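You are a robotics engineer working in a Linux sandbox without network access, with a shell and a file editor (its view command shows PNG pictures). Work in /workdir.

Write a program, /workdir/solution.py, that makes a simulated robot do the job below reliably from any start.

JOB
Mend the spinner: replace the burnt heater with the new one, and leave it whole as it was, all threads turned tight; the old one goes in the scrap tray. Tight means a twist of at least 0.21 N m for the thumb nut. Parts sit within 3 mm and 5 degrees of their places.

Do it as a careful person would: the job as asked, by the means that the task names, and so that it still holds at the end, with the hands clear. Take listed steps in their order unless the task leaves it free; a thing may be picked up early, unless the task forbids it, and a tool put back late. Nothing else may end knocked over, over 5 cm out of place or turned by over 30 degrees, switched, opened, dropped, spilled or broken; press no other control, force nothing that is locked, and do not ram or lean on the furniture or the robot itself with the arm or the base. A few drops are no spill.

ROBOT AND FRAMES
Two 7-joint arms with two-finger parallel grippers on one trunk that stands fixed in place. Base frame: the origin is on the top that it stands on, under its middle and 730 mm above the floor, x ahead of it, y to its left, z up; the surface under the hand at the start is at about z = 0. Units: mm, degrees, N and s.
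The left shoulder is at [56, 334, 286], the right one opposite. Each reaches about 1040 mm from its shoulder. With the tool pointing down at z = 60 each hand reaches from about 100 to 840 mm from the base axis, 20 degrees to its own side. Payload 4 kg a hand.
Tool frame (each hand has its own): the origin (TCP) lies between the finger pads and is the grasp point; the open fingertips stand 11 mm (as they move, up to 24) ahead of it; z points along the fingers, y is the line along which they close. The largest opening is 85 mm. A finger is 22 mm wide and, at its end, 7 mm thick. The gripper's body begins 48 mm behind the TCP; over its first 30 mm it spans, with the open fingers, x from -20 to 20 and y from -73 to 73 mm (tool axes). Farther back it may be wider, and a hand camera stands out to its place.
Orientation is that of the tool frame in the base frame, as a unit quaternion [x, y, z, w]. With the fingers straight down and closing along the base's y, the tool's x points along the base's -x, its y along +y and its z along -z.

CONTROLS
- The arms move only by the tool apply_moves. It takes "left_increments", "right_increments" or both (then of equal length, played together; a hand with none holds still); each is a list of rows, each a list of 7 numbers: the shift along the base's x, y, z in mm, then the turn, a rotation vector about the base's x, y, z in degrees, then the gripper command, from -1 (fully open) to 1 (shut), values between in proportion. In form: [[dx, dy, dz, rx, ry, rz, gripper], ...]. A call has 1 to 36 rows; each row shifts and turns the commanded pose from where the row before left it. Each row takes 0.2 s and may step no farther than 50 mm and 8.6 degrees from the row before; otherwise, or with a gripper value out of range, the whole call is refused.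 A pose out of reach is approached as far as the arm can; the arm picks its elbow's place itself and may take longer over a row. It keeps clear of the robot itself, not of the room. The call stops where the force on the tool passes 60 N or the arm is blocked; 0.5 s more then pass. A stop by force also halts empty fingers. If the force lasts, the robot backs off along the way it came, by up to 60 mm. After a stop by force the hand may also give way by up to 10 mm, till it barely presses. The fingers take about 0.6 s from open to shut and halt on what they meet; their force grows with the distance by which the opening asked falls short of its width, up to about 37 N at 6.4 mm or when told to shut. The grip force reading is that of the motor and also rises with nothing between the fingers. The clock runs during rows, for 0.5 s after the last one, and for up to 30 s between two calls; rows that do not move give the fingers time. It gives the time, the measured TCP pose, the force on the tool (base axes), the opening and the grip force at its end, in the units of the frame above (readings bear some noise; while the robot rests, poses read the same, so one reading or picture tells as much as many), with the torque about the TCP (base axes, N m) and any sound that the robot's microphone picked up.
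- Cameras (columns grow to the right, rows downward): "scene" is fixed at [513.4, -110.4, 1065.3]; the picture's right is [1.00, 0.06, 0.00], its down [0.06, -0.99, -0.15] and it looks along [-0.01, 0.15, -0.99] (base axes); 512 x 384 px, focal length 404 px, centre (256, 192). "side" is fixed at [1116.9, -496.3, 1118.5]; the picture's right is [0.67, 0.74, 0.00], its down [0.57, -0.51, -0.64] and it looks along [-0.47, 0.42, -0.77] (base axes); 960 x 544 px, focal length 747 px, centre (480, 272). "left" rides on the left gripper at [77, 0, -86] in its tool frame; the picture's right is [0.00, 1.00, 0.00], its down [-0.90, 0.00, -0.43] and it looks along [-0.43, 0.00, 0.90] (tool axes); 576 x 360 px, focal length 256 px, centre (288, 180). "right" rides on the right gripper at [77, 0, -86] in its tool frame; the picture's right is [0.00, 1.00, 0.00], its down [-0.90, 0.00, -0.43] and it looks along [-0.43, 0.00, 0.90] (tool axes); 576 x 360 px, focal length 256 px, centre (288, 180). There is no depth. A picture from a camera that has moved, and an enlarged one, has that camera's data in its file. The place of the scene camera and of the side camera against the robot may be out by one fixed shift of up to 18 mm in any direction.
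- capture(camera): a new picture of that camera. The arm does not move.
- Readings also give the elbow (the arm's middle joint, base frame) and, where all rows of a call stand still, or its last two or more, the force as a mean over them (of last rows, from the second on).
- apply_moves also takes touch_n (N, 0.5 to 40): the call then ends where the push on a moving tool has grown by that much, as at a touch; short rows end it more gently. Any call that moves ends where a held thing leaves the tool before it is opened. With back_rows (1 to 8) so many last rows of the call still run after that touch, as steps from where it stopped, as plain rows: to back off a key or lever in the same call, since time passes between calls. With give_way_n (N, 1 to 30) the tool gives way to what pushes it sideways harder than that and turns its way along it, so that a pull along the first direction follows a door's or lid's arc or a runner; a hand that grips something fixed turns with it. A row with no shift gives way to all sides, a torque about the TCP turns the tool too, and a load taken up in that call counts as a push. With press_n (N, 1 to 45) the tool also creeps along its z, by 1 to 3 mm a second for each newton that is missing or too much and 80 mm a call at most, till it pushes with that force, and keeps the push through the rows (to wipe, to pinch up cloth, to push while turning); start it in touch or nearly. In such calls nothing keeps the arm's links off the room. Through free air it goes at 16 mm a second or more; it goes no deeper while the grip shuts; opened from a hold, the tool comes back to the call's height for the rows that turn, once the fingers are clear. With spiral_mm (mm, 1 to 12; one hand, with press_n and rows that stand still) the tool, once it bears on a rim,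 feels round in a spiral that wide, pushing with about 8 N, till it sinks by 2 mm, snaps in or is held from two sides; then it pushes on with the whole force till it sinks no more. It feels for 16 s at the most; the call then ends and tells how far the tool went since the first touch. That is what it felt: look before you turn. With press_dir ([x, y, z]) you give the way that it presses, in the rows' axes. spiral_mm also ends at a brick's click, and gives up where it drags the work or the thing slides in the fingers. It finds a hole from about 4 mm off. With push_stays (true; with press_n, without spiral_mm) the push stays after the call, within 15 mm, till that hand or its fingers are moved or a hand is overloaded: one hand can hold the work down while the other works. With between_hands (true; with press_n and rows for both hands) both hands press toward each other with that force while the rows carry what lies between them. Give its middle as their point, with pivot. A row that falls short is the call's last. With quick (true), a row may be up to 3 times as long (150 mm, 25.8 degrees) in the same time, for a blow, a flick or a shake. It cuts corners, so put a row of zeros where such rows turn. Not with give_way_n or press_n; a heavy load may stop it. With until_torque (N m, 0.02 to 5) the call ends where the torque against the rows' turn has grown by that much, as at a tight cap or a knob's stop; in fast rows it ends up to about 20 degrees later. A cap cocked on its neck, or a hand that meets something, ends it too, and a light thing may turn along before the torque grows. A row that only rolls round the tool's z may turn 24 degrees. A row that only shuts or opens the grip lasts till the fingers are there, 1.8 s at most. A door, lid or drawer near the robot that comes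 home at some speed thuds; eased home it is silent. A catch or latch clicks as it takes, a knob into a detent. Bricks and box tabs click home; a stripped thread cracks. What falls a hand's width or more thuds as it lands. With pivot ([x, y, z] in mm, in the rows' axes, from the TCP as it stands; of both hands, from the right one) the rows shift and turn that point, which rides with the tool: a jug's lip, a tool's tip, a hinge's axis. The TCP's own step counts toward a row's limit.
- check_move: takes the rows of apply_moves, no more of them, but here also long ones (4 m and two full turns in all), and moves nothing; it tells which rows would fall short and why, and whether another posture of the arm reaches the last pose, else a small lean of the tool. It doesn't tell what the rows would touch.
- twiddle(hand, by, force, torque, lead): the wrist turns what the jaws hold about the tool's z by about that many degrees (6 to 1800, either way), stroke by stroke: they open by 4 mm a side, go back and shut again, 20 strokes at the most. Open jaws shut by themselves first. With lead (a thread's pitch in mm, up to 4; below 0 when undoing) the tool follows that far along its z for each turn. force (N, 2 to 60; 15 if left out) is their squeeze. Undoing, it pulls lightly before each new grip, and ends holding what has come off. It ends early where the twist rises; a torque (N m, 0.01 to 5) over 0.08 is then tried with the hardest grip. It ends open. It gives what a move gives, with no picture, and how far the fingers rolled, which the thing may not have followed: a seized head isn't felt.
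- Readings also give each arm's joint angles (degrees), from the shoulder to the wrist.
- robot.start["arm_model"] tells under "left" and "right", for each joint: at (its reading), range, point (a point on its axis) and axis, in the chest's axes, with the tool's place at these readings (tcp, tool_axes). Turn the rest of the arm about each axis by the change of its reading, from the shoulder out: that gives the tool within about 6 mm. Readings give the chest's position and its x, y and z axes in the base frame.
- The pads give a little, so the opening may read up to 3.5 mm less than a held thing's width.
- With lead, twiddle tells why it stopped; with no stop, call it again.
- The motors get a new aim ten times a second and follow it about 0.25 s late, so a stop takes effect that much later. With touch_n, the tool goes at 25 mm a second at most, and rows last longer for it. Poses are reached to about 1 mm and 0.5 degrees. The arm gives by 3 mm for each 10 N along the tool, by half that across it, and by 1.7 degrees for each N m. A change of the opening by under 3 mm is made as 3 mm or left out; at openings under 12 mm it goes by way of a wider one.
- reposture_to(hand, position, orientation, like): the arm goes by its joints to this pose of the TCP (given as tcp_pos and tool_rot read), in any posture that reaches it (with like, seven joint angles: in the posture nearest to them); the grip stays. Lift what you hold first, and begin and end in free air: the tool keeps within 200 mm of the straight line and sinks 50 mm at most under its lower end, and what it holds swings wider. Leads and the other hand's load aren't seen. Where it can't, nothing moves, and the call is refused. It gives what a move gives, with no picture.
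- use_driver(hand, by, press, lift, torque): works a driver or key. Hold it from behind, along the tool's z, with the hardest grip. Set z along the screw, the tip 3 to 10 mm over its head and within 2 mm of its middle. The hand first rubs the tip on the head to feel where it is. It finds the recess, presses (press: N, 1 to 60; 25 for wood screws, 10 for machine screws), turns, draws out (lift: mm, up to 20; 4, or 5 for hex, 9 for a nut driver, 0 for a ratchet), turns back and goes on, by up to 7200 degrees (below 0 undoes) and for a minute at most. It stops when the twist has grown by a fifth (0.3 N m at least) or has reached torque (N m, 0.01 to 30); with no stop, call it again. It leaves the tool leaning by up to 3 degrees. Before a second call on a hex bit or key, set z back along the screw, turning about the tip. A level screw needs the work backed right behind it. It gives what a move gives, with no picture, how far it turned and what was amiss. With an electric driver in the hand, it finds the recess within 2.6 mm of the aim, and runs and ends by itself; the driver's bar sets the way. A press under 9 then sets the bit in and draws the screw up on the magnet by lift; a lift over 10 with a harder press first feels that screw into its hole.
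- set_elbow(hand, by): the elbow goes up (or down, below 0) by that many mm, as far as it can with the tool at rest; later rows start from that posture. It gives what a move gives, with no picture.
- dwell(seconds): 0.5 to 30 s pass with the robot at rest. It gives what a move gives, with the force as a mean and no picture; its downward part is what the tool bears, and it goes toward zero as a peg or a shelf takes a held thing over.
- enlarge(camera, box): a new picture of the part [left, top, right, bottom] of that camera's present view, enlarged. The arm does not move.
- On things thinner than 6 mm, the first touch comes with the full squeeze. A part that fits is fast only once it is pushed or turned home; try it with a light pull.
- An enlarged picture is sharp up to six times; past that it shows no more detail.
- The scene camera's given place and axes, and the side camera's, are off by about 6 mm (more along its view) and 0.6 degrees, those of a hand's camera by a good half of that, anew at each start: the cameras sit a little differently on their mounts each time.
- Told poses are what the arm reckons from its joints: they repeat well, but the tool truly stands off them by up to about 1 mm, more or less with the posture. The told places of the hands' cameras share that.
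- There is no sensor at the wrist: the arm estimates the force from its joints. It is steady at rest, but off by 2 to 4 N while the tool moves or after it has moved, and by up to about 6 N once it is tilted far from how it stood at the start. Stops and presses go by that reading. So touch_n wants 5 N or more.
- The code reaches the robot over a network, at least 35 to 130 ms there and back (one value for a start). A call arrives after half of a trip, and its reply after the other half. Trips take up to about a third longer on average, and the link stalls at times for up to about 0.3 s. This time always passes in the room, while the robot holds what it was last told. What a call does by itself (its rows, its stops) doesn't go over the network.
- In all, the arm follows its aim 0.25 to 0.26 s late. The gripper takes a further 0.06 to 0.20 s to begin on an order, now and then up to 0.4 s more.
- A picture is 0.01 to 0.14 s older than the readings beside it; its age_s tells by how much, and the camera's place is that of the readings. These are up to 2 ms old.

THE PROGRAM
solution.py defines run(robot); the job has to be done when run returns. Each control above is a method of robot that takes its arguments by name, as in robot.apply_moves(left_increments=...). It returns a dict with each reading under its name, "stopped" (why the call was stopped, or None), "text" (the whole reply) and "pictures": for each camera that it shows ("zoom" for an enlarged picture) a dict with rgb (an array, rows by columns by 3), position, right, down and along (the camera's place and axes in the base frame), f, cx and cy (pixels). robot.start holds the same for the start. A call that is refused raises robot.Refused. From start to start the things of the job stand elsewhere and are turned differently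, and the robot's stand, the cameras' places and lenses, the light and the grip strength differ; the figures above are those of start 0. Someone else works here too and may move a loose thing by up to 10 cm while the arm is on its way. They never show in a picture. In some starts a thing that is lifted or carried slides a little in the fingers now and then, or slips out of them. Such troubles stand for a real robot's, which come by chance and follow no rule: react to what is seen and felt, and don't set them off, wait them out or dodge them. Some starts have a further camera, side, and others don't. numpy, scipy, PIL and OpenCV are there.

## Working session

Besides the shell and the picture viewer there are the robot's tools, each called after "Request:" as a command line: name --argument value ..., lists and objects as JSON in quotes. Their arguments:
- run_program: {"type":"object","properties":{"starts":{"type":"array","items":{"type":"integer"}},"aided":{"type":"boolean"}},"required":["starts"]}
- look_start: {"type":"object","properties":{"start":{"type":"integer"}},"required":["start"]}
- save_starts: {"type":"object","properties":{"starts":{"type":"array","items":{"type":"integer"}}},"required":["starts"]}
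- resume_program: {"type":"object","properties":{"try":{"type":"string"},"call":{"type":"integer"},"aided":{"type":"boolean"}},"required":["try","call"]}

Start 0 reads:
t: 0.0
left_tcp_pos: [460.6, 287.9, 344.8]
left_tool_rot: [-0.001, 1.0, -0.001, -0.001]
left_contact_force: [0.0, 0.0, 0.1]
left_moment: [0.0, 0.0, 0.0]
left_gripper_width: 85.1
left_grasp_force: 0.0
left_joint angles: [-41.2, 29.4, -76.7, 83.5, 28.3, 89.3, 145.8]
left_elbow: [204.9, 469.9, 656.0]
right_tcp_pos: [357.3, -116.5, 404.9]
right_tool_rot: [0.0, 1.0, 0.0, 0.0]
right_contact_force: [-0.1, 0.2, 0.1]
right_moment: [-0.03, -0.01, 0.01]
right_gripper_width: 85.1
right_grasp_force: 0.0
right_joint angles: [16.5, 8.3, -22.7, 80.3, 3.2, 92.1, 141.1]
right_elbow: [117.0, -318.9, 703.0]
chest position: [0.0, -0.1, 285.9]
chest axes: [[1.0, 0.0, 0.0], [0.0, 1.0, 0.0], [0.0, 0.0, 1.0]]
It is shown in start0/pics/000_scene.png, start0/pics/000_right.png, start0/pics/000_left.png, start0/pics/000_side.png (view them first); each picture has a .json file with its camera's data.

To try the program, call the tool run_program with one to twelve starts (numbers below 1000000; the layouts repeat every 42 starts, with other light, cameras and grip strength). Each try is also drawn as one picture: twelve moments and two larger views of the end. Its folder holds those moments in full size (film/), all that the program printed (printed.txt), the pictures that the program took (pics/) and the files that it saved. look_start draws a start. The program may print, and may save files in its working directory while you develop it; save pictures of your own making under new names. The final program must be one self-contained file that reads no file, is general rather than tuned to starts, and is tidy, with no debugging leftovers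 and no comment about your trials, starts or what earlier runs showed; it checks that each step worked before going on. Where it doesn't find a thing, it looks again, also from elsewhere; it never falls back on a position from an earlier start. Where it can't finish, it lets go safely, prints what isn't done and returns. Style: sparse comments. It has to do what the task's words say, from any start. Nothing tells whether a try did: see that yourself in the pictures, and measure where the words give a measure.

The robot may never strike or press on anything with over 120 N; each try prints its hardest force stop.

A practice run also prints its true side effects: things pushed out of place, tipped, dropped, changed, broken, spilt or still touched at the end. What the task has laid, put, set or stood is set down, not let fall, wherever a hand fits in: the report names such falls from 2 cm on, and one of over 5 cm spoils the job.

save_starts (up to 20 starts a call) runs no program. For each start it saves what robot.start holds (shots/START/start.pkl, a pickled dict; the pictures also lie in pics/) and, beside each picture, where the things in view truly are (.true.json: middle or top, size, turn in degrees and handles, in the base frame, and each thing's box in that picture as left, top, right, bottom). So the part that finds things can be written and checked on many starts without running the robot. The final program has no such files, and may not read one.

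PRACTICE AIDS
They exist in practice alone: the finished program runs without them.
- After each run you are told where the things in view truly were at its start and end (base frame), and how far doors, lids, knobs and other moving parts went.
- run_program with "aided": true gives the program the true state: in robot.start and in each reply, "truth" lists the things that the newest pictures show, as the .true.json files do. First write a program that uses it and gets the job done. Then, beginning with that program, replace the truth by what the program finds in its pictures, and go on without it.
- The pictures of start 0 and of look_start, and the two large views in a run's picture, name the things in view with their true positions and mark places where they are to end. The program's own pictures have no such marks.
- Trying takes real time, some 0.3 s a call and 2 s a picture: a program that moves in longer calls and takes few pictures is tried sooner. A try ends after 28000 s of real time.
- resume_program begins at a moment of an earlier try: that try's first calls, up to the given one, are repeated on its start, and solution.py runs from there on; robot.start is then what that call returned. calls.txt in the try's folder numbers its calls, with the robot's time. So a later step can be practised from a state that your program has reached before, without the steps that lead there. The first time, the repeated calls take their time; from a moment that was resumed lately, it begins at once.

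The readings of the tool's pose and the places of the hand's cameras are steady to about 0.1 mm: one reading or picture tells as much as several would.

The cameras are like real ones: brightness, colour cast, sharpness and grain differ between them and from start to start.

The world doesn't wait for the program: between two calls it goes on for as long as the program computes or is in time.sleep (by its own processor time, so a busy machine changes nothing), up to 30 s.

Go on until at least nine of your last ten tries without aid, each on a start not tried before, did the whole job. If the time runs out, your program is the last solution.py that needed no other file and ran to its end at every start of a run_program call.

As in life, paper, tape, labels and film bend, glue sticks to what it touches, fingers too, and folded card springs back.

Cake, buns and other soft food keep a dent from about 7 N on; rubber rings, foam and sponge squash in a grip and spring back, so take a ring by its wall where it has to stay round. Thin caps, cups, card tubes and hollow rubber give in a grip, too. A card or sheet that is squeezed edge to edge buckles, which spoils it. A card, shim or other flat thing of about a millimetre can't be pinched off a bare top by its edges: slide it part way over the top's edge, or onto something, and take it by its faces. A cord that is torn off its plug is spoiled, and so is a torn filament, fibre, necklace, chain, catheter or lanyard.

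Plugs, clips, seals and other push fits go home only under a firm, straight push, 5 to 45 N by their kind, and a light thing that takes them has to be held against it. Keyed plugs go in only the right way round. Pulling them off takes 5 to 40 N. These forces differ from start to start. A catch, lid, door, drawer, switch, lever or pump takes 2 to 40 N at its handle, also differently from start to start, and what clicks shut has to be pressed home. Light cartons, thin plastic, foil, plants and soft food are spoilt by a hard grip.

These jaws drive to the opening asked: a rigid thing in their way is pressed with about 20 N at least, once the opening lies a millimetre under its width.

```bash
cd /workdir && ls -laR . | head -60 && cat start0/pics/*.json && nproc && python3 -c "import numpy, scipy, cv2, PIL; print(numpy.__version__, scipy.__version__, cv2.__version__, PIL.__version__)"
```

```text
.:
total 16
drwxr-xr-x  4 agent agent 4096 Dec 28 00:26 .
drwxr-xr-x 22 root  root  4096 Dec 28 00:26 ..
drwxr-xr-x  2 agent agent 4096 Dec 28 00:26 pics
drwxr-xr-x  3 agent agent 4096 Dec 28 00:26 start0

./pics:
total 8
drwxr-xr-x 2 agent agent 4096 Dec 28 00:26 .
drwxr-xr-x 4 agent agent 4096 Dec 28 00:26 ..

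./start0:
total 12
drwxr-xr-x 3 agent agent 4096 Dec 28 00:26 .
drwxr-xr-x 4 agent agent 4096 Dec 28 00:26 ..
drwxr-xr-x 2 agent agent 4096 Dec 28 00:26 pics

./start0/pics:
total 1752
drwxr-xr-x 2 agent agent   4096 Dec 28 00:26 .
drwxr-xr-x 3 agent agent   4096 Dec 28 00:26 ..
-rw-r--r-- 1 agent agent    193 Jan  1  1970 000_left.json
-rw-r--r-- 1 agent agent 288797 Jan  1  1970 000_left.png
-rw-r--r-- 1 agent agent    195 Jan  1  1970 000_right.json
-rw-r--r-- 1 agent agent 260817 Jan  1  1970 000_right.png
-rw-r--r-- 1 agent agent    195 Jan  1  1970 000_scene.json
-rw-r--r-- 1 agent agent 308435 Jan  1  1970 000_scene.png
-rw-r--r-- 1 agent agent    196 Jan  1  1970 000_side.json
-rw-r--r-- 1 agent agent 904570 Jan  1  1970 000_side.png
{"position": [383.2, 288.2, 430.3], "right": [-0.0018, 1.0, -0.0032], "down": [0.9031, 0.003, 0.4293], "along": [0.4293, -0.0022, -0.9031], "f": 255.9, "cx": 288.0, "cy": 180.0, "age_s": 0.021}{"position": [281.1, -117.2, 491.7], "right": [-0.0002, 1.0, -0.0006], "down": [0.9021, 0.0005, 0.4315], "along": [0.4315, -0.0005, -0.9021], "f": 255.9, "cx": 288.0, "cy": 180.0, "age_s": 0.025}{"position": [513.4, -110.4, 1065.3], "right": [0.9981, 0.0614, 0.0], "down": [0.0608, -0.9871, -0.1481], "along": [-0.0091, 0.1478, -0.989], "f": 404.2, "cx": 256.0, "cy": 192.0, "age_s": 0.048}{"position": [1116.9, -496.3, 1118.5], "right": [0.6672, 0.7449, 0.0], "down": [0.5746, -0.5147, -0.6364], "along": [-0.474, 0.4246, -0.7714], "f": 747.3, "cx": 480.0, "cy": 272.0, "age_s": 0.018}2
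2.3.5 1.16.1 4.12.0 12.3.0
```

View /workdir/start0/pics/000_scene.png

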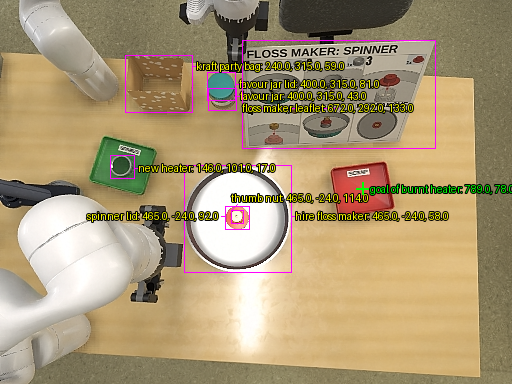

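View /workdir/start0/pics/000_right.png

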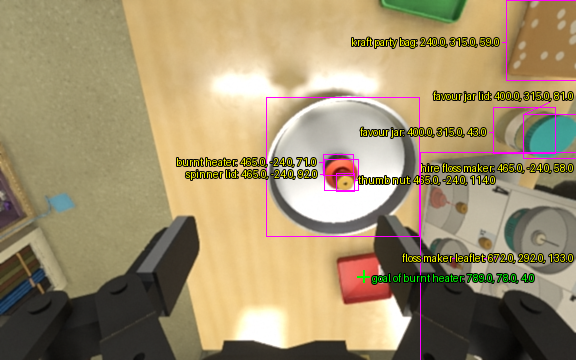

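View /workdir/start0/pics/000_left.png

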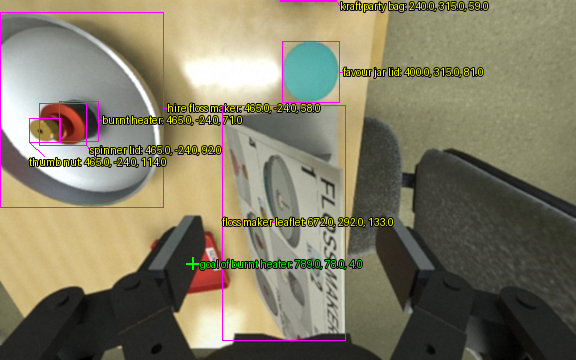

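View /workdir/start0/pics/000_side.png

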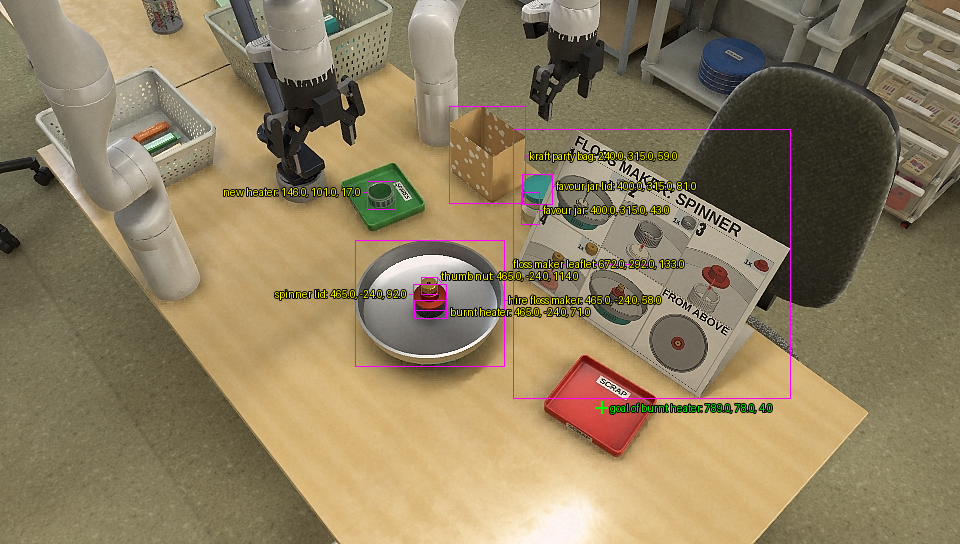

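Request:
save_starts --starts '[0,1,2,3,4,5,6,7,8,9,10,11,12,13,14,15,16,17,18,19]'

```text
shots/0: start.pkl, pics/000_scene.true.json, pics/000_right.true.json, pics/000_left.true.json, pics/000_side.true.json
shots/1: start.pkl, pics/000_scene.true.json, pics/000_right.true.json, pics/000_left.true.json, pics/000_side.true.json
shots/2: start.pkl, pics/000_scene.true.json, pics/000_right.true.json, pics/000_left.true.json, pics/000_side.true.json
shots/3: start.pkl, pics/000_scene.true.json, pics/000_right.true.json, pics/000_left.true.json, pics/000_side.true.json
shots/4: start.pkl, pics/000_scene.true.json, pics/000_right.true.json, pics/000_left.true.json, pics/000_side.true.json
shots/5: start.pkl, pics/000_scene.true.json, pics/000_right.true.json, pics/000_left.true.json, pics/000_side.true.json
shots/6: start.pkl, pics/000_scene.true.json, pics/000_right.true.json, pics/000_left.true.json, pics/000_side.true.json
shots/7: start.pkl, pics/000_scene.true.json, pics/000_right.true.json, pics/000_left.true.json, pics/000_side.true.json
shots/8: start.pkl, pics/000_scene.true.json, pics/000_right.true.json, pics/000_left.true.json, pics/000_side.true.json
shots/9: start.pkl, pics/000_scene.true.json, pics/000_right.true.json, pics/000_left.true.json, pics/000_side.true.json
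shots/10: start.pkl, pics/000_scene.true.json, pics/000_right.true.json, pics/000_left.true.json, pics/000_side.true.json
shots/11: start.pkl, pics/000_scene.true.json, pics/000_right.true.json, pics/000_left.true.json, pics/000_side.true.json
shots/12: start.pkl, pics/000_scene.true.json, pics/000_right.true.json, pics/000_left.true.json, pics/000_side.true.json
shots/13: start.pkl, pics/000_scene.true.json, pics/000_right.true.json, pics/000_left.true.json, pics/000_side.true.json
shots/14: start.pkl, pics/000_scene.true.json, pics/000_right.true.json, pics/000_left.true.json, pics/000_side.true.json
shots/15: start.pkl, pics/000_scene.true.json, pics/000_right.true.json, pics/000_left.true.json, pics/000_side.true.json
shots/16: start.pkl, pics/000_scene.true.json, pics/000_right.true.json, pics/000_left.true.json, pics/000_side.true.json
shots/17: start.pkl, pics/000_scene.true.json, pics/000_right.true.json, pics/000_left.true.json, pics/000_side.true.json
shots/18: start.pkl, pics/000_scene.true.json, pics/000_right.true.json, pics/000_left.true.json, pics/000_side.true.json
shots/19: start.pkl, pics/000_scene.true.json, pics/000_right.true.json, pics/000_left.true.json, pics/000_side.true.json
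```

```bash
cd /workdir && ls shots/0/pics; cat shots/0/pics/000_side.true.json; echo; python3 -c "
import pickle
d=pickle.load(open('shots/0/start.pkl','rb'))
for k,v in d.items():
    if k=='pictures':
        for c,p in v.items(): print(c,{a:(b.shape if a=='rgb' else b) for a,b in p.items()})
    else: print(k,repr(v))
"
```

```text
000_left.json
000_left.png
000_left.true.json
000_right.json
000_right.png
000_right.true.json
000_scene.json
000_scene.png
000_scene.true.json
000_side.json
000_side.png
000_side.true.json
{"time_s": 0.0, "things": [{"name": "hire floss maker", "centre": [465.0, -24.0, 58.0], "size": [256.0, 256.0, 115.0], "yaw": 31.0, "tilt": 0, "foot_top_z": [0.0, 115.0], "box": [355, 240, 504, 366]}, {"name": "new heater", "centre": [146.0, 101.0, 17.0], "size": [56.0, 56.0, 26.0], "yaw": -12.0, "tilt": 0, "foot_top_z": [4.0, 30.0], "box": [367, 181, 395, 209]}, {"name": "spinner lid", "centre": [465.0, -24.0, 92.0], "size": [58.0, 58.0, 26.0], "yaw": 31.0, "tilt": 0, "foot_top_z": [79.0, 105.0], "box": [413, 284, 446, 310]}, {"name": "thumb nut", "centre": [465.0, -24.0, 114.0], "size": [28.0, 28.0, 17.0], "yaw": 31.0, "tilt": 0, "foot_top_z": [105.0, 122.0], "box": [421, 277, 437, 294]}, {"name": "burnt heater", "centre": [465.0, -24.0, 71.0], "size": [56.0, 56.0, 26.0], "yaw": 31.0, "tilt": 0, "foot_top_z": [58.0, 84.0], "box": [414, 300, 446, 318]}, {"name": "scrap tray", "top": [789.0, 78.0, 4.0], "size": [136.0, 116.0], "yaw": 11.0}, {"name": "favour jar lid", "centre": [400.0, 315.0, 81.0], "size": [71.0, 71.0, 14.0], "yaw": -180.0, "tilt": 0, "foot_top_z": [74.0, 88.0], "box": [522, 174, 552, 204]}, {"name": "favour jar", "centre": [400.0, 315.0, 43.0], "size": [72.0, 71.0, 85.0], "yaw": -180.0, "tilt": 0, "foot_top_z": [0.0, 85.0], "box": [521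, 192, 539, 224]}, {"name": "floss maker leaflet", "centre": [672.0, 292.0, 133.0], "size": [420.0, 193.0, 265.0], "yaw": 6.0, "tilt": 0, "foot_top_z": [0.0, 265.0], "box": [513, 129, 790, 398]}, {"name": "kraft party bag", "centre": [240.0, 315.0, 59.0], "corners": [[175.0, 358.0, 1.0], [175.0, 272.0, 131.0], [305.0, 272.0, 131.0], [305.0, 357.0, 34.0]], "top_z": 131.0, "box": [449, 106, 525, 203]}]}
stopped None
text 't: 0.0\nleft_tcp_pos: [460.6, 287.9, 344.8]\nleft_tool_rot: [-0.001, 1.0, -0.001, -0.001]\nleft_contact_force: [0.0, 0.0, 0.1]\nleft_moment: [0.0, 0.0, 0.0]\nleft_gripper_width: 85.1\nleft_grasp_force: 0.0\nleft_joint angles: [-41.2, 29.4, -76.7, 83.5, 28.3, 89.3, 145.8]\nleft_elbow: [204.9, 469.9, 656.0]\nright_tcp_pos: [357.3, -116.5, 404.9]\nright_tool_rot: [0.0, 1.0, 0.0, 0.0]\nright_contact_force: [-0.1, 0.2, 0.1]\nright_moment: [-0.03, -0.01, 0.01]\nright_gripper_width: 85.1\nright_grasp_force: 0.0\nright_joint angles: [16.5, 8.3, -22.7, 80.3, 3.2, 92.1, 141.1]\nright_elbow: [117.0, -318.9, 703.0]\nchest position: [0.0, -0.1, 285.9]\nchest axes: [[1.0, 0.0, 0.0], [0.0, 1.0, 0.0], [0.0, 0.0, 1.0]]'
t 0.0
left_tcp_pos [460.6, 287.9, 344.8]
left_tool_rot [-0.001, 1.0, -0.001, -0.001]
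left_contact_force [0.0, 0.0, 0.1]
left_moment [0.0, 0.0, 0.0]
left_gripper_width 85.1
left_grasp_force 0.0
left_joint angles [-41.2, 29.4, -76.7, 83.5, 28.3, 89.3, 145.8]
left_elbow [204.9, 469.9, 656.0]
right_tcp_pos [357.3, -116.5, 404.9]
right_tool_rot [0.0, 1.0, 0.0, 0.0]
right_contact_force [-0.1, 0.2, 0.1]
right_moment [-0.03, -0.01, 0.01]
right_gripper_width 85.1
right_grasp_force 0.0
right_joint angles [16.5, 8.3, -22.7, 80.3, 3.2, 92.1, 141.1]
right_elbow [117.0, -318.9, 703.0]
chest position [0.0, -0.1, 285.9]
chest axes [[1.0, 0.0, 0.0], [0.0, 1.0, 0.0], [0.0, 0.0, 1.0]]
scene {'position': array([ 513.4, -110.4, 1065.3]), 'right': array([0.9981, 0.0614, 0.    ]), 'down': array([ 0.0608, -0.9871, -0.1481]), 'along': array([-0.0091,  0.1478, -0.989 ]), 'f': 404.2, 'cx': 256.0, 'cy': 192.0, 'age_s': 0.048, 'rgb': (384, 512, 3)}
right {'position': array([ 281.1, -117.2,  491.7]), 'right': array([-2.e-04,  1.e+00, -6.e-04]), 'down': array([9.021e-01, 5.000e-04, 4.315e-01]), 'along': array([ 4.315e-01, -5.000e-04, -9.021e-01]), 'f': 255.9, 'cx': 288.0, 'cy': 180.0, 'age_s': 0.025, 'rgb': (360, 576, 3)}
left {'position': array([383.2, 288.2, 430.3]), 'right': array([-0.0018,  1.    , -0.0032]), 'down': array([0.9031, 0.003 , 0.4293]), 'along': array([ 0.4293, -0.0022, -0.9031]), 'f': 255.9, 'cx': 288.0, 'cy': 180.0, 'age_s': 0.021, 'rgb': (360, 576, 3)}
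side {'position': array([1116.9, -496.3, 1118.5]), 'right': array([0.6672, 0.7449, 0.    ]), 'down': array([ 0.5746, -0.5147, -0.6364]), 'along': array([-0.474 ,  0.4246, -0.7714]), 'f': 747.3, 'cx': 480.0, 'cy': 272.0, 'age_s': 0.018, 'rgb': (544, 960, 3)}
arm_model {'left': {'at': [-41.16, 29.36, -76.71, 83.52, 28.31, 89.25, 145.76], 'range': [[-175.0, 175.0], [-126.0, 126.0], [-175.0, 175.0], [2.0, 145.0], [-175.0, 175.0], [-117.0, 117.0], [-175.0, 175.0]], 'point': [[60.0, 330.0, -128.3], [56.5, 334.0, 0.0], [129.9, 406.7, 183.4], [204.5, 470.0, 369.8], [374.0, 348.4, 370.0], [461.6, 288.9, 368.5], [461.1, 288.4, 201.1]], 'axis': [[0.0, 0.0, -1.0], [-0.6581, 0.7529, 0.0], [0.3692, 0.3227, 0.8715], [0.4873, 0.7313, -0.4772], [0.8279, -0.5607, -0.0137], [0.5607, 0.828, -0.0034], [-0.0024, -0.0024, -1.0]], 'slides': [False, False, False, False, False, False, False], 'tcp': [460.7, 288.0, 59.0], 'tool_axes': [[-1.0, -0.0023, 0.0024], [-0.0023, 1.0, -0.0024], [-0.0024, -0.0024, -1.0]]}, 'right': {'at': [16.53, 8.25, -22.71, 80.3, 3.18, 92.07, 141.13], 'range': [[-175.0, 175.0], [-126.0, 126.0], [-175.0, 175.0], [2.0, 145.0], [-175.0, 175.0], [-117.0, 117.0], [-175.0, 175.0]], 'point': [[60.0, -330.0, -128.3], [61.5, -335.2, 0.0], [92.3, -332.7, 208.2], [117.2, -319.1, 416.8], [275.3, -183.4, 424.7], [357.6, -116.7, 428.5], [357.5, -116.6, 261.1]], 'axis': [[0.0, 0.0, 1.0], [-0.2845, 0.9587, 0.0], [-0.1376, -0.0408, -0.9896], [-0.6287, 0.7757, 0.0554], [-0.7777, -0.6276, -0.0362], [-0.6281, 0.7782, -0.0001], [0.0, 0.0, 1.0]], 'slides': [False, False, False, False, False, False, False], 'tcp': [357.5, -116.6, 119.0], 'tool_axes': [[-1.0, -0.0006, 0.0], [-0.0006, 1.0, 0.0], [0.0, 0.0, -1.0]]}}
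```

Request:
save_starts --starts '[20,21,22,23,24,25,26,27,28,29,30,31,32,33,34,35,36,37,38,39]'

```text
shots/20: start.pkl, pics/000_scene.true.json, pics/000_right.true.json, pics/000_left.true.json, pics/000_side.true.json
shots/21: start.pkl, pics/000_scene.true.json, pics/000_right.true.json, pics/000_left.true.json, pics/000_side.true.json
shots/22: start.pkl, pics/000_scene.true.json, pics/000_right.true.json, pics/000_left.true.json, pics/000_side.true.json
shots/23: start.pkl, pics/000_scene.true.json, pics/000_right.true.json, pics/000_left.true.json, pics/000_side.true.json
shots/24: start.pkl, pics/000_scene.true.json, pics/000_right.true.json, pics/000_left.true.json, pics/000_side.true.json
shots/25: start.pkl, pics/000_scene.true.json, pics/000_right.true.json, pics/000_left.true.json, pics/000_side.true.json
shots/26: start.pkl, pics/000_scene.true.json, pics/000_right.true.json, pics/000_left.true.json, pics/000_side.true.json
shots/27: start.pkl, pics/000_scene.true.json, pics/000_right.true.json, pics/000_left.true.json, pics/000_side.true.json
shots/28: start.pkl, pics/000_scene.true.json, pics/000_right.true.json, pics/000_left.true.json, pics/000_side.true.json
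shots/29: start.pkl, pics/000_scene.true.json, pics/000_right.true.json, pics/000_left.true.json, pics/000_side.true.json
shots/30: start.pkl, pics/000_scene.true.json, pics/000_right.true.json, pics/000_left.true.json, pics/000_side.true.json
shots/31: start.pkl, pics/000_scene.true.json, pics/000_right.true.json, pics/000_left.true.json, pics/000_side.true.json
shots/32: start.pkl, pics/000_scene.true.json, pics/000_right.true.json, pics/000_left.true.json, pics/000_side.true.json
shots/33: start.pkl, pics/000_scene.true.json, pics/000_right.true.json, pics/000_left.true.json, pics/000_side.true.json
shots/34: start.pkl, pics/000_scene.true.json, pics/000_right.true.json, pics/000_left.true.json, pics/000_side.true.json
shots/35: start.pkl, pics/000_scene.true.json, pics/000_right.true.json, pics/000_left.true.json, pics/000_side.true.json
shots/36: start.pkl, pics/000_scene.true.json, pics/000_right.true.json, pics/000_left.true.json, pics/000_side.true.json
shots/37: start.pkl, pics/000_scene.true.json, pics/000_right.true.json, pics/000_left.true.json, pics/000_side.true.json
shots/38: start.pkl, pics/000_scene.true.json, pics/000_right.true.json, pics/000_left.true.json, pics/000_side.true.json
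shots/39: start.pkl, pics/000_scene.true.json, pics/000_right.true.json, pics/000_left.true.json, pics/000_side.true.json
```

Request:
save_starts --starts '[40,41,42,43,44,45,46,47,48,49,50,51,52,53,54,55,56,57,58,59]'

```text
shots/40: start.pkl, pics/000_scene.true.json, pics/000_right.true.json, pics/000_left.true.json, pics/000_side.true.json
shots/41: start.pkl, pics/000_scene.true.json, pics/000_right.true.json, pics/000_left.true.json, pics/000_side.true.json
shots/42: start.pkl, pics/000_scene.true.json, pics/000_right.true.json, pics/000_left.true.json, pics/000_side.true.json
shots/43: start.pkl, pics/000_scene.true.json, pics/000_right.true.json, pics/000_left.true.json, pics/000_side.true.json
shots/44: start.pkl, pics/000_scene.true.json, pics/000_right.true.json, pics/000_left.true.json, pics/000_side.true.json
shots/45: start.pkl, pics/000_scene.true.json, pics/000_right.true.json, pics/000_left.true.json, pics/000_side.true.json
shots/46: start.pkl, pics/000_scene.true.json, pics/000_right.true.json, pics/000_left.true.json, pics/000_side.true.json
shots/47: start.pkl, pics/000_scene.true.json, pics/000_right.true.json, pics/000_left.true.json, pics/000_side.true.json
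shots/48: start.pkl, pics/000_scene.true.json, pics/000_right.true.json, pics/000_left.true.json, pics/000_side.true.json
shots/49: start.pkl, pics/000_scene.true.json, pics/000_right.true.json, pics/000_left.true.json, pics/000_side.true.json
shots/50: start.pkl, pics/000_scene.true.json, pics/000_right.true.json, pics/000_left.true.json, pics/000_side.true.json
shots/51: start.pkl, pics/000_scene.true.json, pics/000_right.true.json, pics/000_left.true.json, pics/000_side.true.json
shots/52: start.pkl, pics/000_scene.true.json, pics/000_right.true.json, pics/000_left.true.json, pics/000_side.true.json
shots/53: start.pkl, pics/000_scene.true.json, pics/000_right.true.json, pics/000_left.true.json, pics/000_side.true.json
shots/54: start.pkl, pics/000_scene.true.json, pics/000_right.true.json, pics/000_left.true.json, pics/000_side.true.json
shots/55: start.pkl, pics/000_scene.true.json, pics/000_right.true.json, pics/000_left.true.json, pics/000_side.true.json
shots/56: start.pkl, pics/000_scene.true.json, pics/000_right.true.json, pics/000_left.true.json, pics/000_side.true.json
shots/57: start.pkl, pics/000_scene.true.json, pics/000_right.true.json, pics/000_left.true.json, pics/000_side.true.json
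shots/58: start.pkl, pics/000_scene.true.json, pics/000_right.true.json, pics/000_left.true.json, pics/000_side.true.json
shots/59: start.pkl, pics/000_scene.true.json, pics/000_right.true.json, pics/000_left.true.json, pics/000_side.true.json
```

```bash
cd /workdir && mkdir -p dev && cat > dev/table.py <<'E'
import json,glob,pickle,os
import numpy as np
for s in range(60):
    if not os.path.exists(f'shots/{s}'): continue
    th={}
    for f in glob.glob(f'shots/{s}/pics/*.true.json'):
        for t in json.load(open(f))['things']: th[t['name']]=t
    d=pickle.load(open(f'shots/{s}/start.pkl','rb'))
    o=f'{s:2d} '
    for n,a in [('hire floss maker','M'),('thumb nut','nut'),('spinner lid','lid'),('burnt heater','old'),('new heater','new'),('scrap tray','scr'),('floss maker leaflet','leaf')]:
        t=th.get(n)
        if t is None: o+=f'{a}:none '; continue
        c=t.get('centre',t.get('top'))
        if a in('nut','lid','old'): o+=f"{a}:{t['foot_top_z'][0]:.0f}-{t['foot_top_z'][1]:.0f}/{t['size'][0]:.0f} "
        else: o+=f"{a}:{c[0]:.0f},{c[1]:.0f},{c[2]:.0f}/{t['size'][0]:.0f}y{t['yaw']:.0f} "
    print(o, 'side' in d['pictures'], [n for n in th if n not in('hire floss maker','thumb nut','spinner lid','burnt heater','new heater','scrap tray','floss maker leaflet')])
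E
python3 dev/table.py
```

```text
 0 M:465,-24,58/256y31 nut:105-122/28 lid:79-105/58 old:58-84/56 new:146,101,17/56y-12 scr:789,78,4/136y11 leaf:672,292,133/420y6  True ['favour jar lid', 'favour jar', 'kraft party bag']
 1 M:443,4,58/256y-22 nut:105-122/28 lid:79-105/58 old:58-84/56 new:168,55,17/56y9 scr:767,19,4/136y7 leaf:750,298,133/420y4  True ['favour jar lid', 'favour jar', 'kraft party bag', 'spares tray']
 2 M:414,-24,58/256y10 nut:105-122/28 lid:79-105/58 old:58-84/56 new:157,97,17/56y-13 scr:762,26,4/136y-22 leaf:725,290,133/420y2  True ['favour jar lid', 'favour jar', 'kraft party bag', 'spares tray']
 3 M:449,-44,58/256y27 nut:105-122/28 lid:79-105/58 old:58-84/56 new:165,99,17/56y-25 scr:765,68,4/136y15 leaf:none  True ['favour jar lid', 'kraft party bag', 'favour jar', 'spares tray']
 4 M:267,-136,58/256y-81 nut:105-122/28 lid:79-105/58 old:58-84/56 new:312,228,17/56y-104 scr:340,-461,11/150y-93 leaf:543,-354,133/420y-89  True ['favour jar lid', 'favour jar', 'kraft party bag']
 5 M:263,-206,58/256y-52 nut:105-122/28 lid:79-105/58 old:58-84/56 new:156,116,17/56y-26 scr:614,-377,11/150y-80 leaf:713,-123,133/420y-46  True ['favour jar lid', 'favour jar', 'kraft party bag']
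 6 M:474,19,58/256y-24 nut:105-122/28 lid:79-105/58 old:58-84/56 new:188,100,17/56y-22 scr:788,93,4/136y-3 leaf:none  True ['favour jar lid', 'kraft party bag', 'favour jar', 'spares tray']
 7 M:336,-159,58/256y-64 nut:105-122/28 lid:79-105/58 old:58-84/56 new:149,118,17/56y-60 scr:623,-368,11/150y-10 leaf:739,-167,133/420y-45  True ['favour jar lid', 'favour jar', 'kraft party bag']
 8 M:438,7,58/256y14 nut:105-122/28 lid:79-105/58 old:58-84/56 new:148,159,17/56y0 scr:828,30,4/136y4 leaf:685,302,133/420y3  True ['favour jar lid', 'favour jar', 'kraft party bag', 'spares tray']
 9 M:481,-47,58/256y24 nut:105-122/28 lid:79-105/58 old:58-84/56 new:160,141,17/56y-23 scr:755,41,4/136y12 leaf:667,289,133/420y-1  True ['favour jar lid', 'favour jar', 'kraft party bag', 'spares tray']
10 M:315,-216,58/256y-71 nut:105-122/28 lid:79-105/58 old:58-84/56 new:125,100,17/56y-35 scr:588,-335,11/150y-28 leaf:679,-138,133/420y-46  True ['favour jar lid', 'favour jar', 'kraft party bag']
11 M:273,-193,58/256y-25 nut:105-122/28 lid:79-105/58 old:58-84/56 new:139,73,17/56y-66 scr:584,-328,11/150y-35 leaf:700,-117,133/420y-46  True ['favour jar lid', 'favour jar', 'kraft party bag']
12 M:372,-43,58/256y-5 nut:105-122/28 lid:79-105/58 old:58-84/56 new:93,164,17/56y19 scr:743,58,4/136y25 leaf:none  True ['favour jar lid', 'favour jar', 'kraft party bag', 'spares tray']
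13 M:441,-58,58/256y16 nut:105-122/28 lid:79-105/58 old:58-84/56 new:156,41,17/56y-19 scr:708,58,11/150y-12 leaf:671,289,133/420y-4  True ['favour jar lid', 'favour jar', 'kraft party bag', 'spares tray']
14 M:506,-19,58/256y19 nut:105-122/28 lid:79-105/58 old:58-84/56 new:165,59,17/56y1 scr:775,84,4/136y7 leaf:721,298,133/420y-2  True ['favour jar lid', 'favour jar', 'kraft party bag']
15 M:380,-24,58/256y13 nut:105-122/28 lid:79-105/58 old:58-84/56 new:120,139,17/56y-16 scr:721,50,11/150y28 leaf:652,296,133/420y-3  True ['favour jar lid', 'favour jar', 'kraft party bag', 'spares tray']
16 M:281,-159,58/256y-33 nut:105-122/28 lid:79-105/58 old:58-84/56 new:151,130,17/56y-45 scr:566,-324,4/136y-46 leaf:none  True ['favour jar lid', 'favour jar', 'kraft party bag']
17 M:460,-42,58/256y1 nut:105-122/28 lid:79-105/58 old:58-84/56 new:162,147,17/56y-11 scr:743,52,11/150y2 leaf:739,309,133/420y1  True ['favour jar lid', 'favour jar', 'kraft party bag']
18 M:302,-127,58/256y-89 nut:105-122/28 lid:79-105/58 old:58-84/56 new:287,234,17/56y-112 scr:349,-394,11/150y-98 leaf:547,-442,133/420y-91  True ['favour jar lid', 'kraft party bag', 'favour jar', 'spares tray']
19 M:435,13,58/256y-30 nut:105-122/28 lid:79-105/58 old:58-84/56 new:154,65,17/56y-7 scr:769,29,4/136y-23 leaf:none  True ['favour jar lid', 'kraft party bag', 'favour jar', 'spares tray']
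20 M:428,-80,58/256y19 nut:105-122/28 lid:79-105/58 old:58-84/56 new:160,98,17/56y12 scr:754,27,4/136y25 leaf:none  True ['favour jar lid', 'kraft party bag', 'favour jar', 'spares tray']
21 M:493,-70,58/256y5 nut:105-122/28 lid:79-105/58 old:58-84/56 new:134,138,17/56y15 scr:814,58,4/136y-22 leaf:none  True ['favour jar lid', 'favour jar', 'kraft party bag']
22 M:253,-128,58/256y-101 nut:105-122/28 lid:79-105/58 old:58-84/56 new:311,242,17/56y-86 scr:270,-409,11/150y-106 leaf:543,-396,133/420y-86  True ['favour jar lid', 'kraft party bag', 'favour jar']
23 M:481,11,58/256y-24 nut:105-122/28 lid:79-105/58 old:58-84/56 new:157,78,17/56y-21 scr:794,44,4/136y-14 leaf:none  True ['favour jar lid', 'favour jar', 'kraft party bag']
24 M:434,-21,58/256y24 nut:105-122/28 lid:79-105/58 old:58-84/56 new:164,49,17/56y8 scr:734,59,4/136y-20 leaf:none  True ['favour jar lid', 'kraft party bag', 'favour jar', 'spares tray']
25 M:470,-19,58/256y-21 nut:105-122/28 lid:79-105/58 old:58-84/56 new:170,34,17/56y12 scr:799,74,4/136y8 leaf:724,284,133/420y3  True ['favour jar lid', 'favour jar', 'kraft party bag']
26 M:473,-15,58/256y-21 nut:105-122/28 lid:79-105/58 old:58-84/56 new:201,135,17/56y18 scr:742,29,4/136y-12 leaf:705,298,133/420y-2  True ['favour jar lid', 'favour jar', 'kraft party bag', 'spares tray']
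27 M:270,-187,58/256y-47 nut:105-122/28 lid:79-105/58 old:58-84/56 new:162,118,17/56y-78 scr:523,-409,11/150y-18 leaf:742,-242,133/420y-47  True ['favour jar lid', 'favour jar', 'kraft party bag']
28 M:485,-26,58/256y33 nut:105-122/28 lid:79-105/58 old:58-84/56 new:132,146,17/56y-20 scr:798,51,4/136y-30 leaf:664,297,133/420y1  True ['favour jar lid', 'favour jar', 'kraft party bag']
29 M:394,-244,58/256y-46 nut:105-122/28 lid:79-105/58 old:58-84/56 new:178,-22,17/56y-36 scr:604,-380,4/136y-53 leaf:688,-183,133/420y-44  True ['favour jar lid', 'favour jar', 'kraft party bag']
30 M:491,-32,58/256y-32 nut:105-122/28 lid:79-105/58 old:58-84/56 new:199,25,17/56y33 scr:764,86,4/136y-2 leaf:none  True ['favour jar lid', 'kraft party bag', 'favour jar', 'spares tray']
31 M:442,-13,58/256y-33 nut:105-122/28 lid:79-105/58 old:58-84/56 new:164,169,17/56y2 scr:829,40,4/136y-5 leaf:none  True ['favour jar lid', 'kraft party bag', 'favour jar', 'spares tray']
32 M:315,-187,58/256y-15 nut:105-122/28 lid:79-105/58 old:58-84/56 new:132,114,17/56y-22 scr:574,-327,11/150y-33 leaf:714,-165,133/420y-48  True ['favour jar lid', 'favour jar', 'kraft party bag']
33 M:305,-223,58/256y-67 nut:105-122/28 lid:79-105/58 old:58-84/56 new:128,102,17/56y-72 scr:603,-427,11/150y-81 leaf:none  True ['favour jar lid', 'favour jar', 'kraft party bag']
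34 M:306,-224,58/256y-29 nut:105-122/28 lid:79-105/58 old:58-84/56 new:270,108,17/56y-43 scr:557,-388,11/150y-44 leaf:704,-152,133/420y-44  True ['favour jar lid', 'favour jar', 'kraft party bag', 'spares tray']
35 M:510,10,58/256y-9 nut:105-122/28 lid:79-105/58 old:58-84/56 new:172,19,17/56y27 scr:758,51,4/136y1 leaf:none  True ['favour jar lid', 'kraft party bag', 'favour jar', 'spares tray']
36 M:329,-245,58/256y-68 nut:105-122/28 lid:79-105/58 old:58-84/56 new:156,60,17/56y-52 scr:601,-412,4/136y-58 leaf:732,-218,133/420y-43  True ['favour jar lid', 'favour jar', 'kraft party bag']
37 M:474,16,58/256y15 nut:105-122/28 lid:79-105/58 old:58-84/56 new:148,18,17/56y-4 scr:811,109,4/136y16 leaf:none  True ['favour jar lid', 'favour jar', 'kraft party bag', 'spares tray']
38 M:197,-155,58/256y-39 nut:105-122/28 lid:79-105/58 old:58-84/56 new:90,134,17/56y-16 scr:522,-353,11/150y-54 leaf:660,-165,133/420y-44  True ['favour jar lid', 'favour jar']
39 M:455,4,58/256y13 nut:105-122/28 lid:79-105/58 old:58-84/56 new:131,130,17/56y1 scr:753,22,4/136y3 leaf:686,289,133/420y3  True ['favour jar lid', 'favour jar', 'kraft party bag', 'spares tray']
40 M:422,20,58/256y11 nut:105-122/28 lid:79-105/58 old:58-84/56 new:129,144,17/56y-6 scr:775,47,4/136y-35 leaf:742,298,133/420y-2  True ['favour jar lid', 'favour jar', 'kraft party bag']
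41 M:314,-200,58/256y-76 nut:105-122/28 lid:79-105/58 old:58-84/56 new:154,91,17/56y-75 scr:613,-401,4/136y-49 leaf:none  True ['favour jar lid', 'favour jar', 'kraft party bag']
42 M:465,-24,58/256y31 nut:105-122/28 lid:79-105/58 old:58-84/56 new:146,101,17/56y-12 scr:789,78,4/136y11 leaf:672,292,133/420y6  True ['favour jar lid', 'favour jar', 'kraft party bag', 'spares tray']
43 M:443,5,58/256y-22 nut:105-122/28 lid:79-105/58 old:58-84/56 new:168,55,17/56y9 scr:767,20,4/136y7 leaf:750,298,133/420y4  True ['favour jar lid', 'favour jar', 'kraft party bag', 'spares tray']
44 M:414,-24,58/256y10 nut:105-122/28 lid:79-105/58 old:58-84/56 new:157,97,17/56y-13 scr:762,26,4/136y-22 leaf:725,290,133/420y2  True ['favour jar lid', 'favour jar', 'kraft party bag', 'spares tray']
45 M:449,-44,58/256y27 nut:105-122/28 lid:79-105/58 old:58-84/56 new:165,99,17/56y-25 scr:765,68,4/136y15 leaf:none  True ['favour jar lid', 'kraft party bag', 'favour jar', 'spares tray']
46 M:267,-136,58/256y-81 nut:105-122/28 lid:79-105/58 old:58-84/56 new:312,228,17/56y-104 scr:340,-461,11/150y-93 leaf:543,-354,133/420y-89  True ['favour jar lid', 'favour jar', 'kraft party bag']
47 M:263,-206,58/256y-52 nut:105-122/28 lid:79-105/58 old:58-84/56 new:156,116,17/56y-26 scr:614,-377,4/136y-80 leaf:713,-123,133/420y-46  True ['favour jar lid', 'favour jar', 'kraft party bag']
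48 M:474,19,58/256y-24 nut:105-122/28 lid:79-105/58 old:58-84/56 new:188,100,17/56y-22 scr:788,93,4/136y-3 leaf:none  True ['favour jar lid', 'kraft party bag', 'favour jar', 'spares tray']
49 M:336,-159,58/256y-64 nut:105-122/28 lid:79-105/58 old:58-84/56 new:149,118,17/56y-60 scr:623,-368,4/136y-10 leaf:none  True ['favour jar lid', 'favour jar', 'kraft party bag']
50 M:438,6,58/256y14 nut:105-122/28 lid:79-105/58 old:58-84/56 new:148,159,17/56y0 scr:828,29,4/136y4 leaf:685,301,133/420y3  True ['favour jar lid', 'favour jar', 'kraft party bag', 'spares tray']
51 M:481,-47,58/256y24 nut:105-122/28 lid:79-105/58 old:58-84/56 new:160,141,17/56y-23 scr:755,41,4/136y12 leaf:667,289,133/420y-1  True ['favour jar lid', 'favour jar', 'kraft party bag']
52 M:315,-216,58/256y-71 nut:105-122/28 lid:79-105/58 old:58-84/56 new:125,100,17/56y-35 scr:588,-335,11/150y-28 leaf:679,-138,133/420y-46  True ['favour jar lid', 'favour jar', 'kraft party bag']
53 M:272,-193,58/256y-25 nut:105-122/28 lid:79-105/58 old:58-84/56 new:139,73,17/56y-66 scr:584,-328,11/150y-35 leaf:700,-117,133/420y-46  True ['favour jar lid', 'favour jar', 'kraft party bag']
54 M:372,-43,58/256y-5 nut:105-122/28 lid:79-105/58 old:58-84/56 new:93,164,17/56y19 scr:743,58,4/136y25 leaf:none  True ['favour jar lid', 'favour jar', 'kraft party bag']
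55 M:441,-58,58/256y16 nut:105-122/28 lid:79-105/58 old:58-84/56 new:156,41,17/56y-19 scr:708,58,4/136y-12 leaf:none  True ['favour jar lid', 'kraft party bag', 'favour jar', 'spares tray']
56 M:506,-19,58/256y19 nut:105-122/28 lid:79-105/58 old:58-84/56 new:165,59,17/56y1 scr:775,84,4/136y7 leaf:721,298,133/420y-2  True ['favour jar lid', 'favour jar', 'kraft party bag', 'spares tray']
57 M:380,-24,58/256y13 nut:105-122/28 lid:79-105/58 old:58-84/56 new:120,139,17/56y-16 scr:721,50,11/150y28 leaf:652,296,133/420y-3  True ['favour jar lid', 'favour jar', 'kraft party bag']
58 M:281,-159,58/256y-33 nut:105-122/28 lid:79-105/58 old:58-84/56 new:151,130,17/56y-45 scr:566,-324,11/150y-46 leaf:742,-206,133/420y-47  True ['favour jar lid', 'favour jar', 'kraft party bag']
59 M:460,-42,58/256y1 nut:105-122/28 lid:79-105/58 old:58-84/56 new:162,147,17/56y-11 scr:743,52,4/136y2 leaf:none  True ['favour jar lid', 'kraft party bag', 'favour jar', 'spares tray']
```

```bash
cd /workdir && cat > dev/mont.py <<'E'
import sys,pickle,numpy as np,cv2
from PIL import Image
def mont(ims,cols,labels=None):
    h=max(i.shape[0] for i in ims); w=max(i.shape[1] for i in ims)
    rows=(len(ims)+cols-1)//cols
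    M=np.zeros((rows*h,cols*w,3),np.uint8)
    for k,i in enumerate(ims):
        i=np.ascontiguousarray(i).copy()
        if labels: cv2.putText(i,str(labels[k]),(3,16),0,0.55,(255,0,255),2)
        M[k//cols*h:k//cols*h+i.shape[0],k%cols*w:k%cols*w+i.shape[1]]=i
    return M
if __name__=='__main__':
    cam=sys.argv[1]; cols=int(sys.argv[2]); ss=[int(a) for a in sys.argv[3:]]
    ims=[pickle.load(open(f'shots/{s}/start.pkl','rb'))['pictures'][cam]['rgb'] for s in ss]
    Image.fromarray(mont(ims,cols,ss)).save('dev/m.png')
E
python3 dev/mont.py scene 4 1 2 3 4 5 6 7 8 9 10 11 12; python3 -c "
from PIL import Image
import pickle
d=pickle.load(open('shots/0/start.pkl','rb'))
im=Image.fromarray(d['pictures']['side']['rgb']).crop((340,120,800,410)).resize((1610,1015),Image.LANCZOS); im.save('dev/a.png')"
```

```text
(no output)
```

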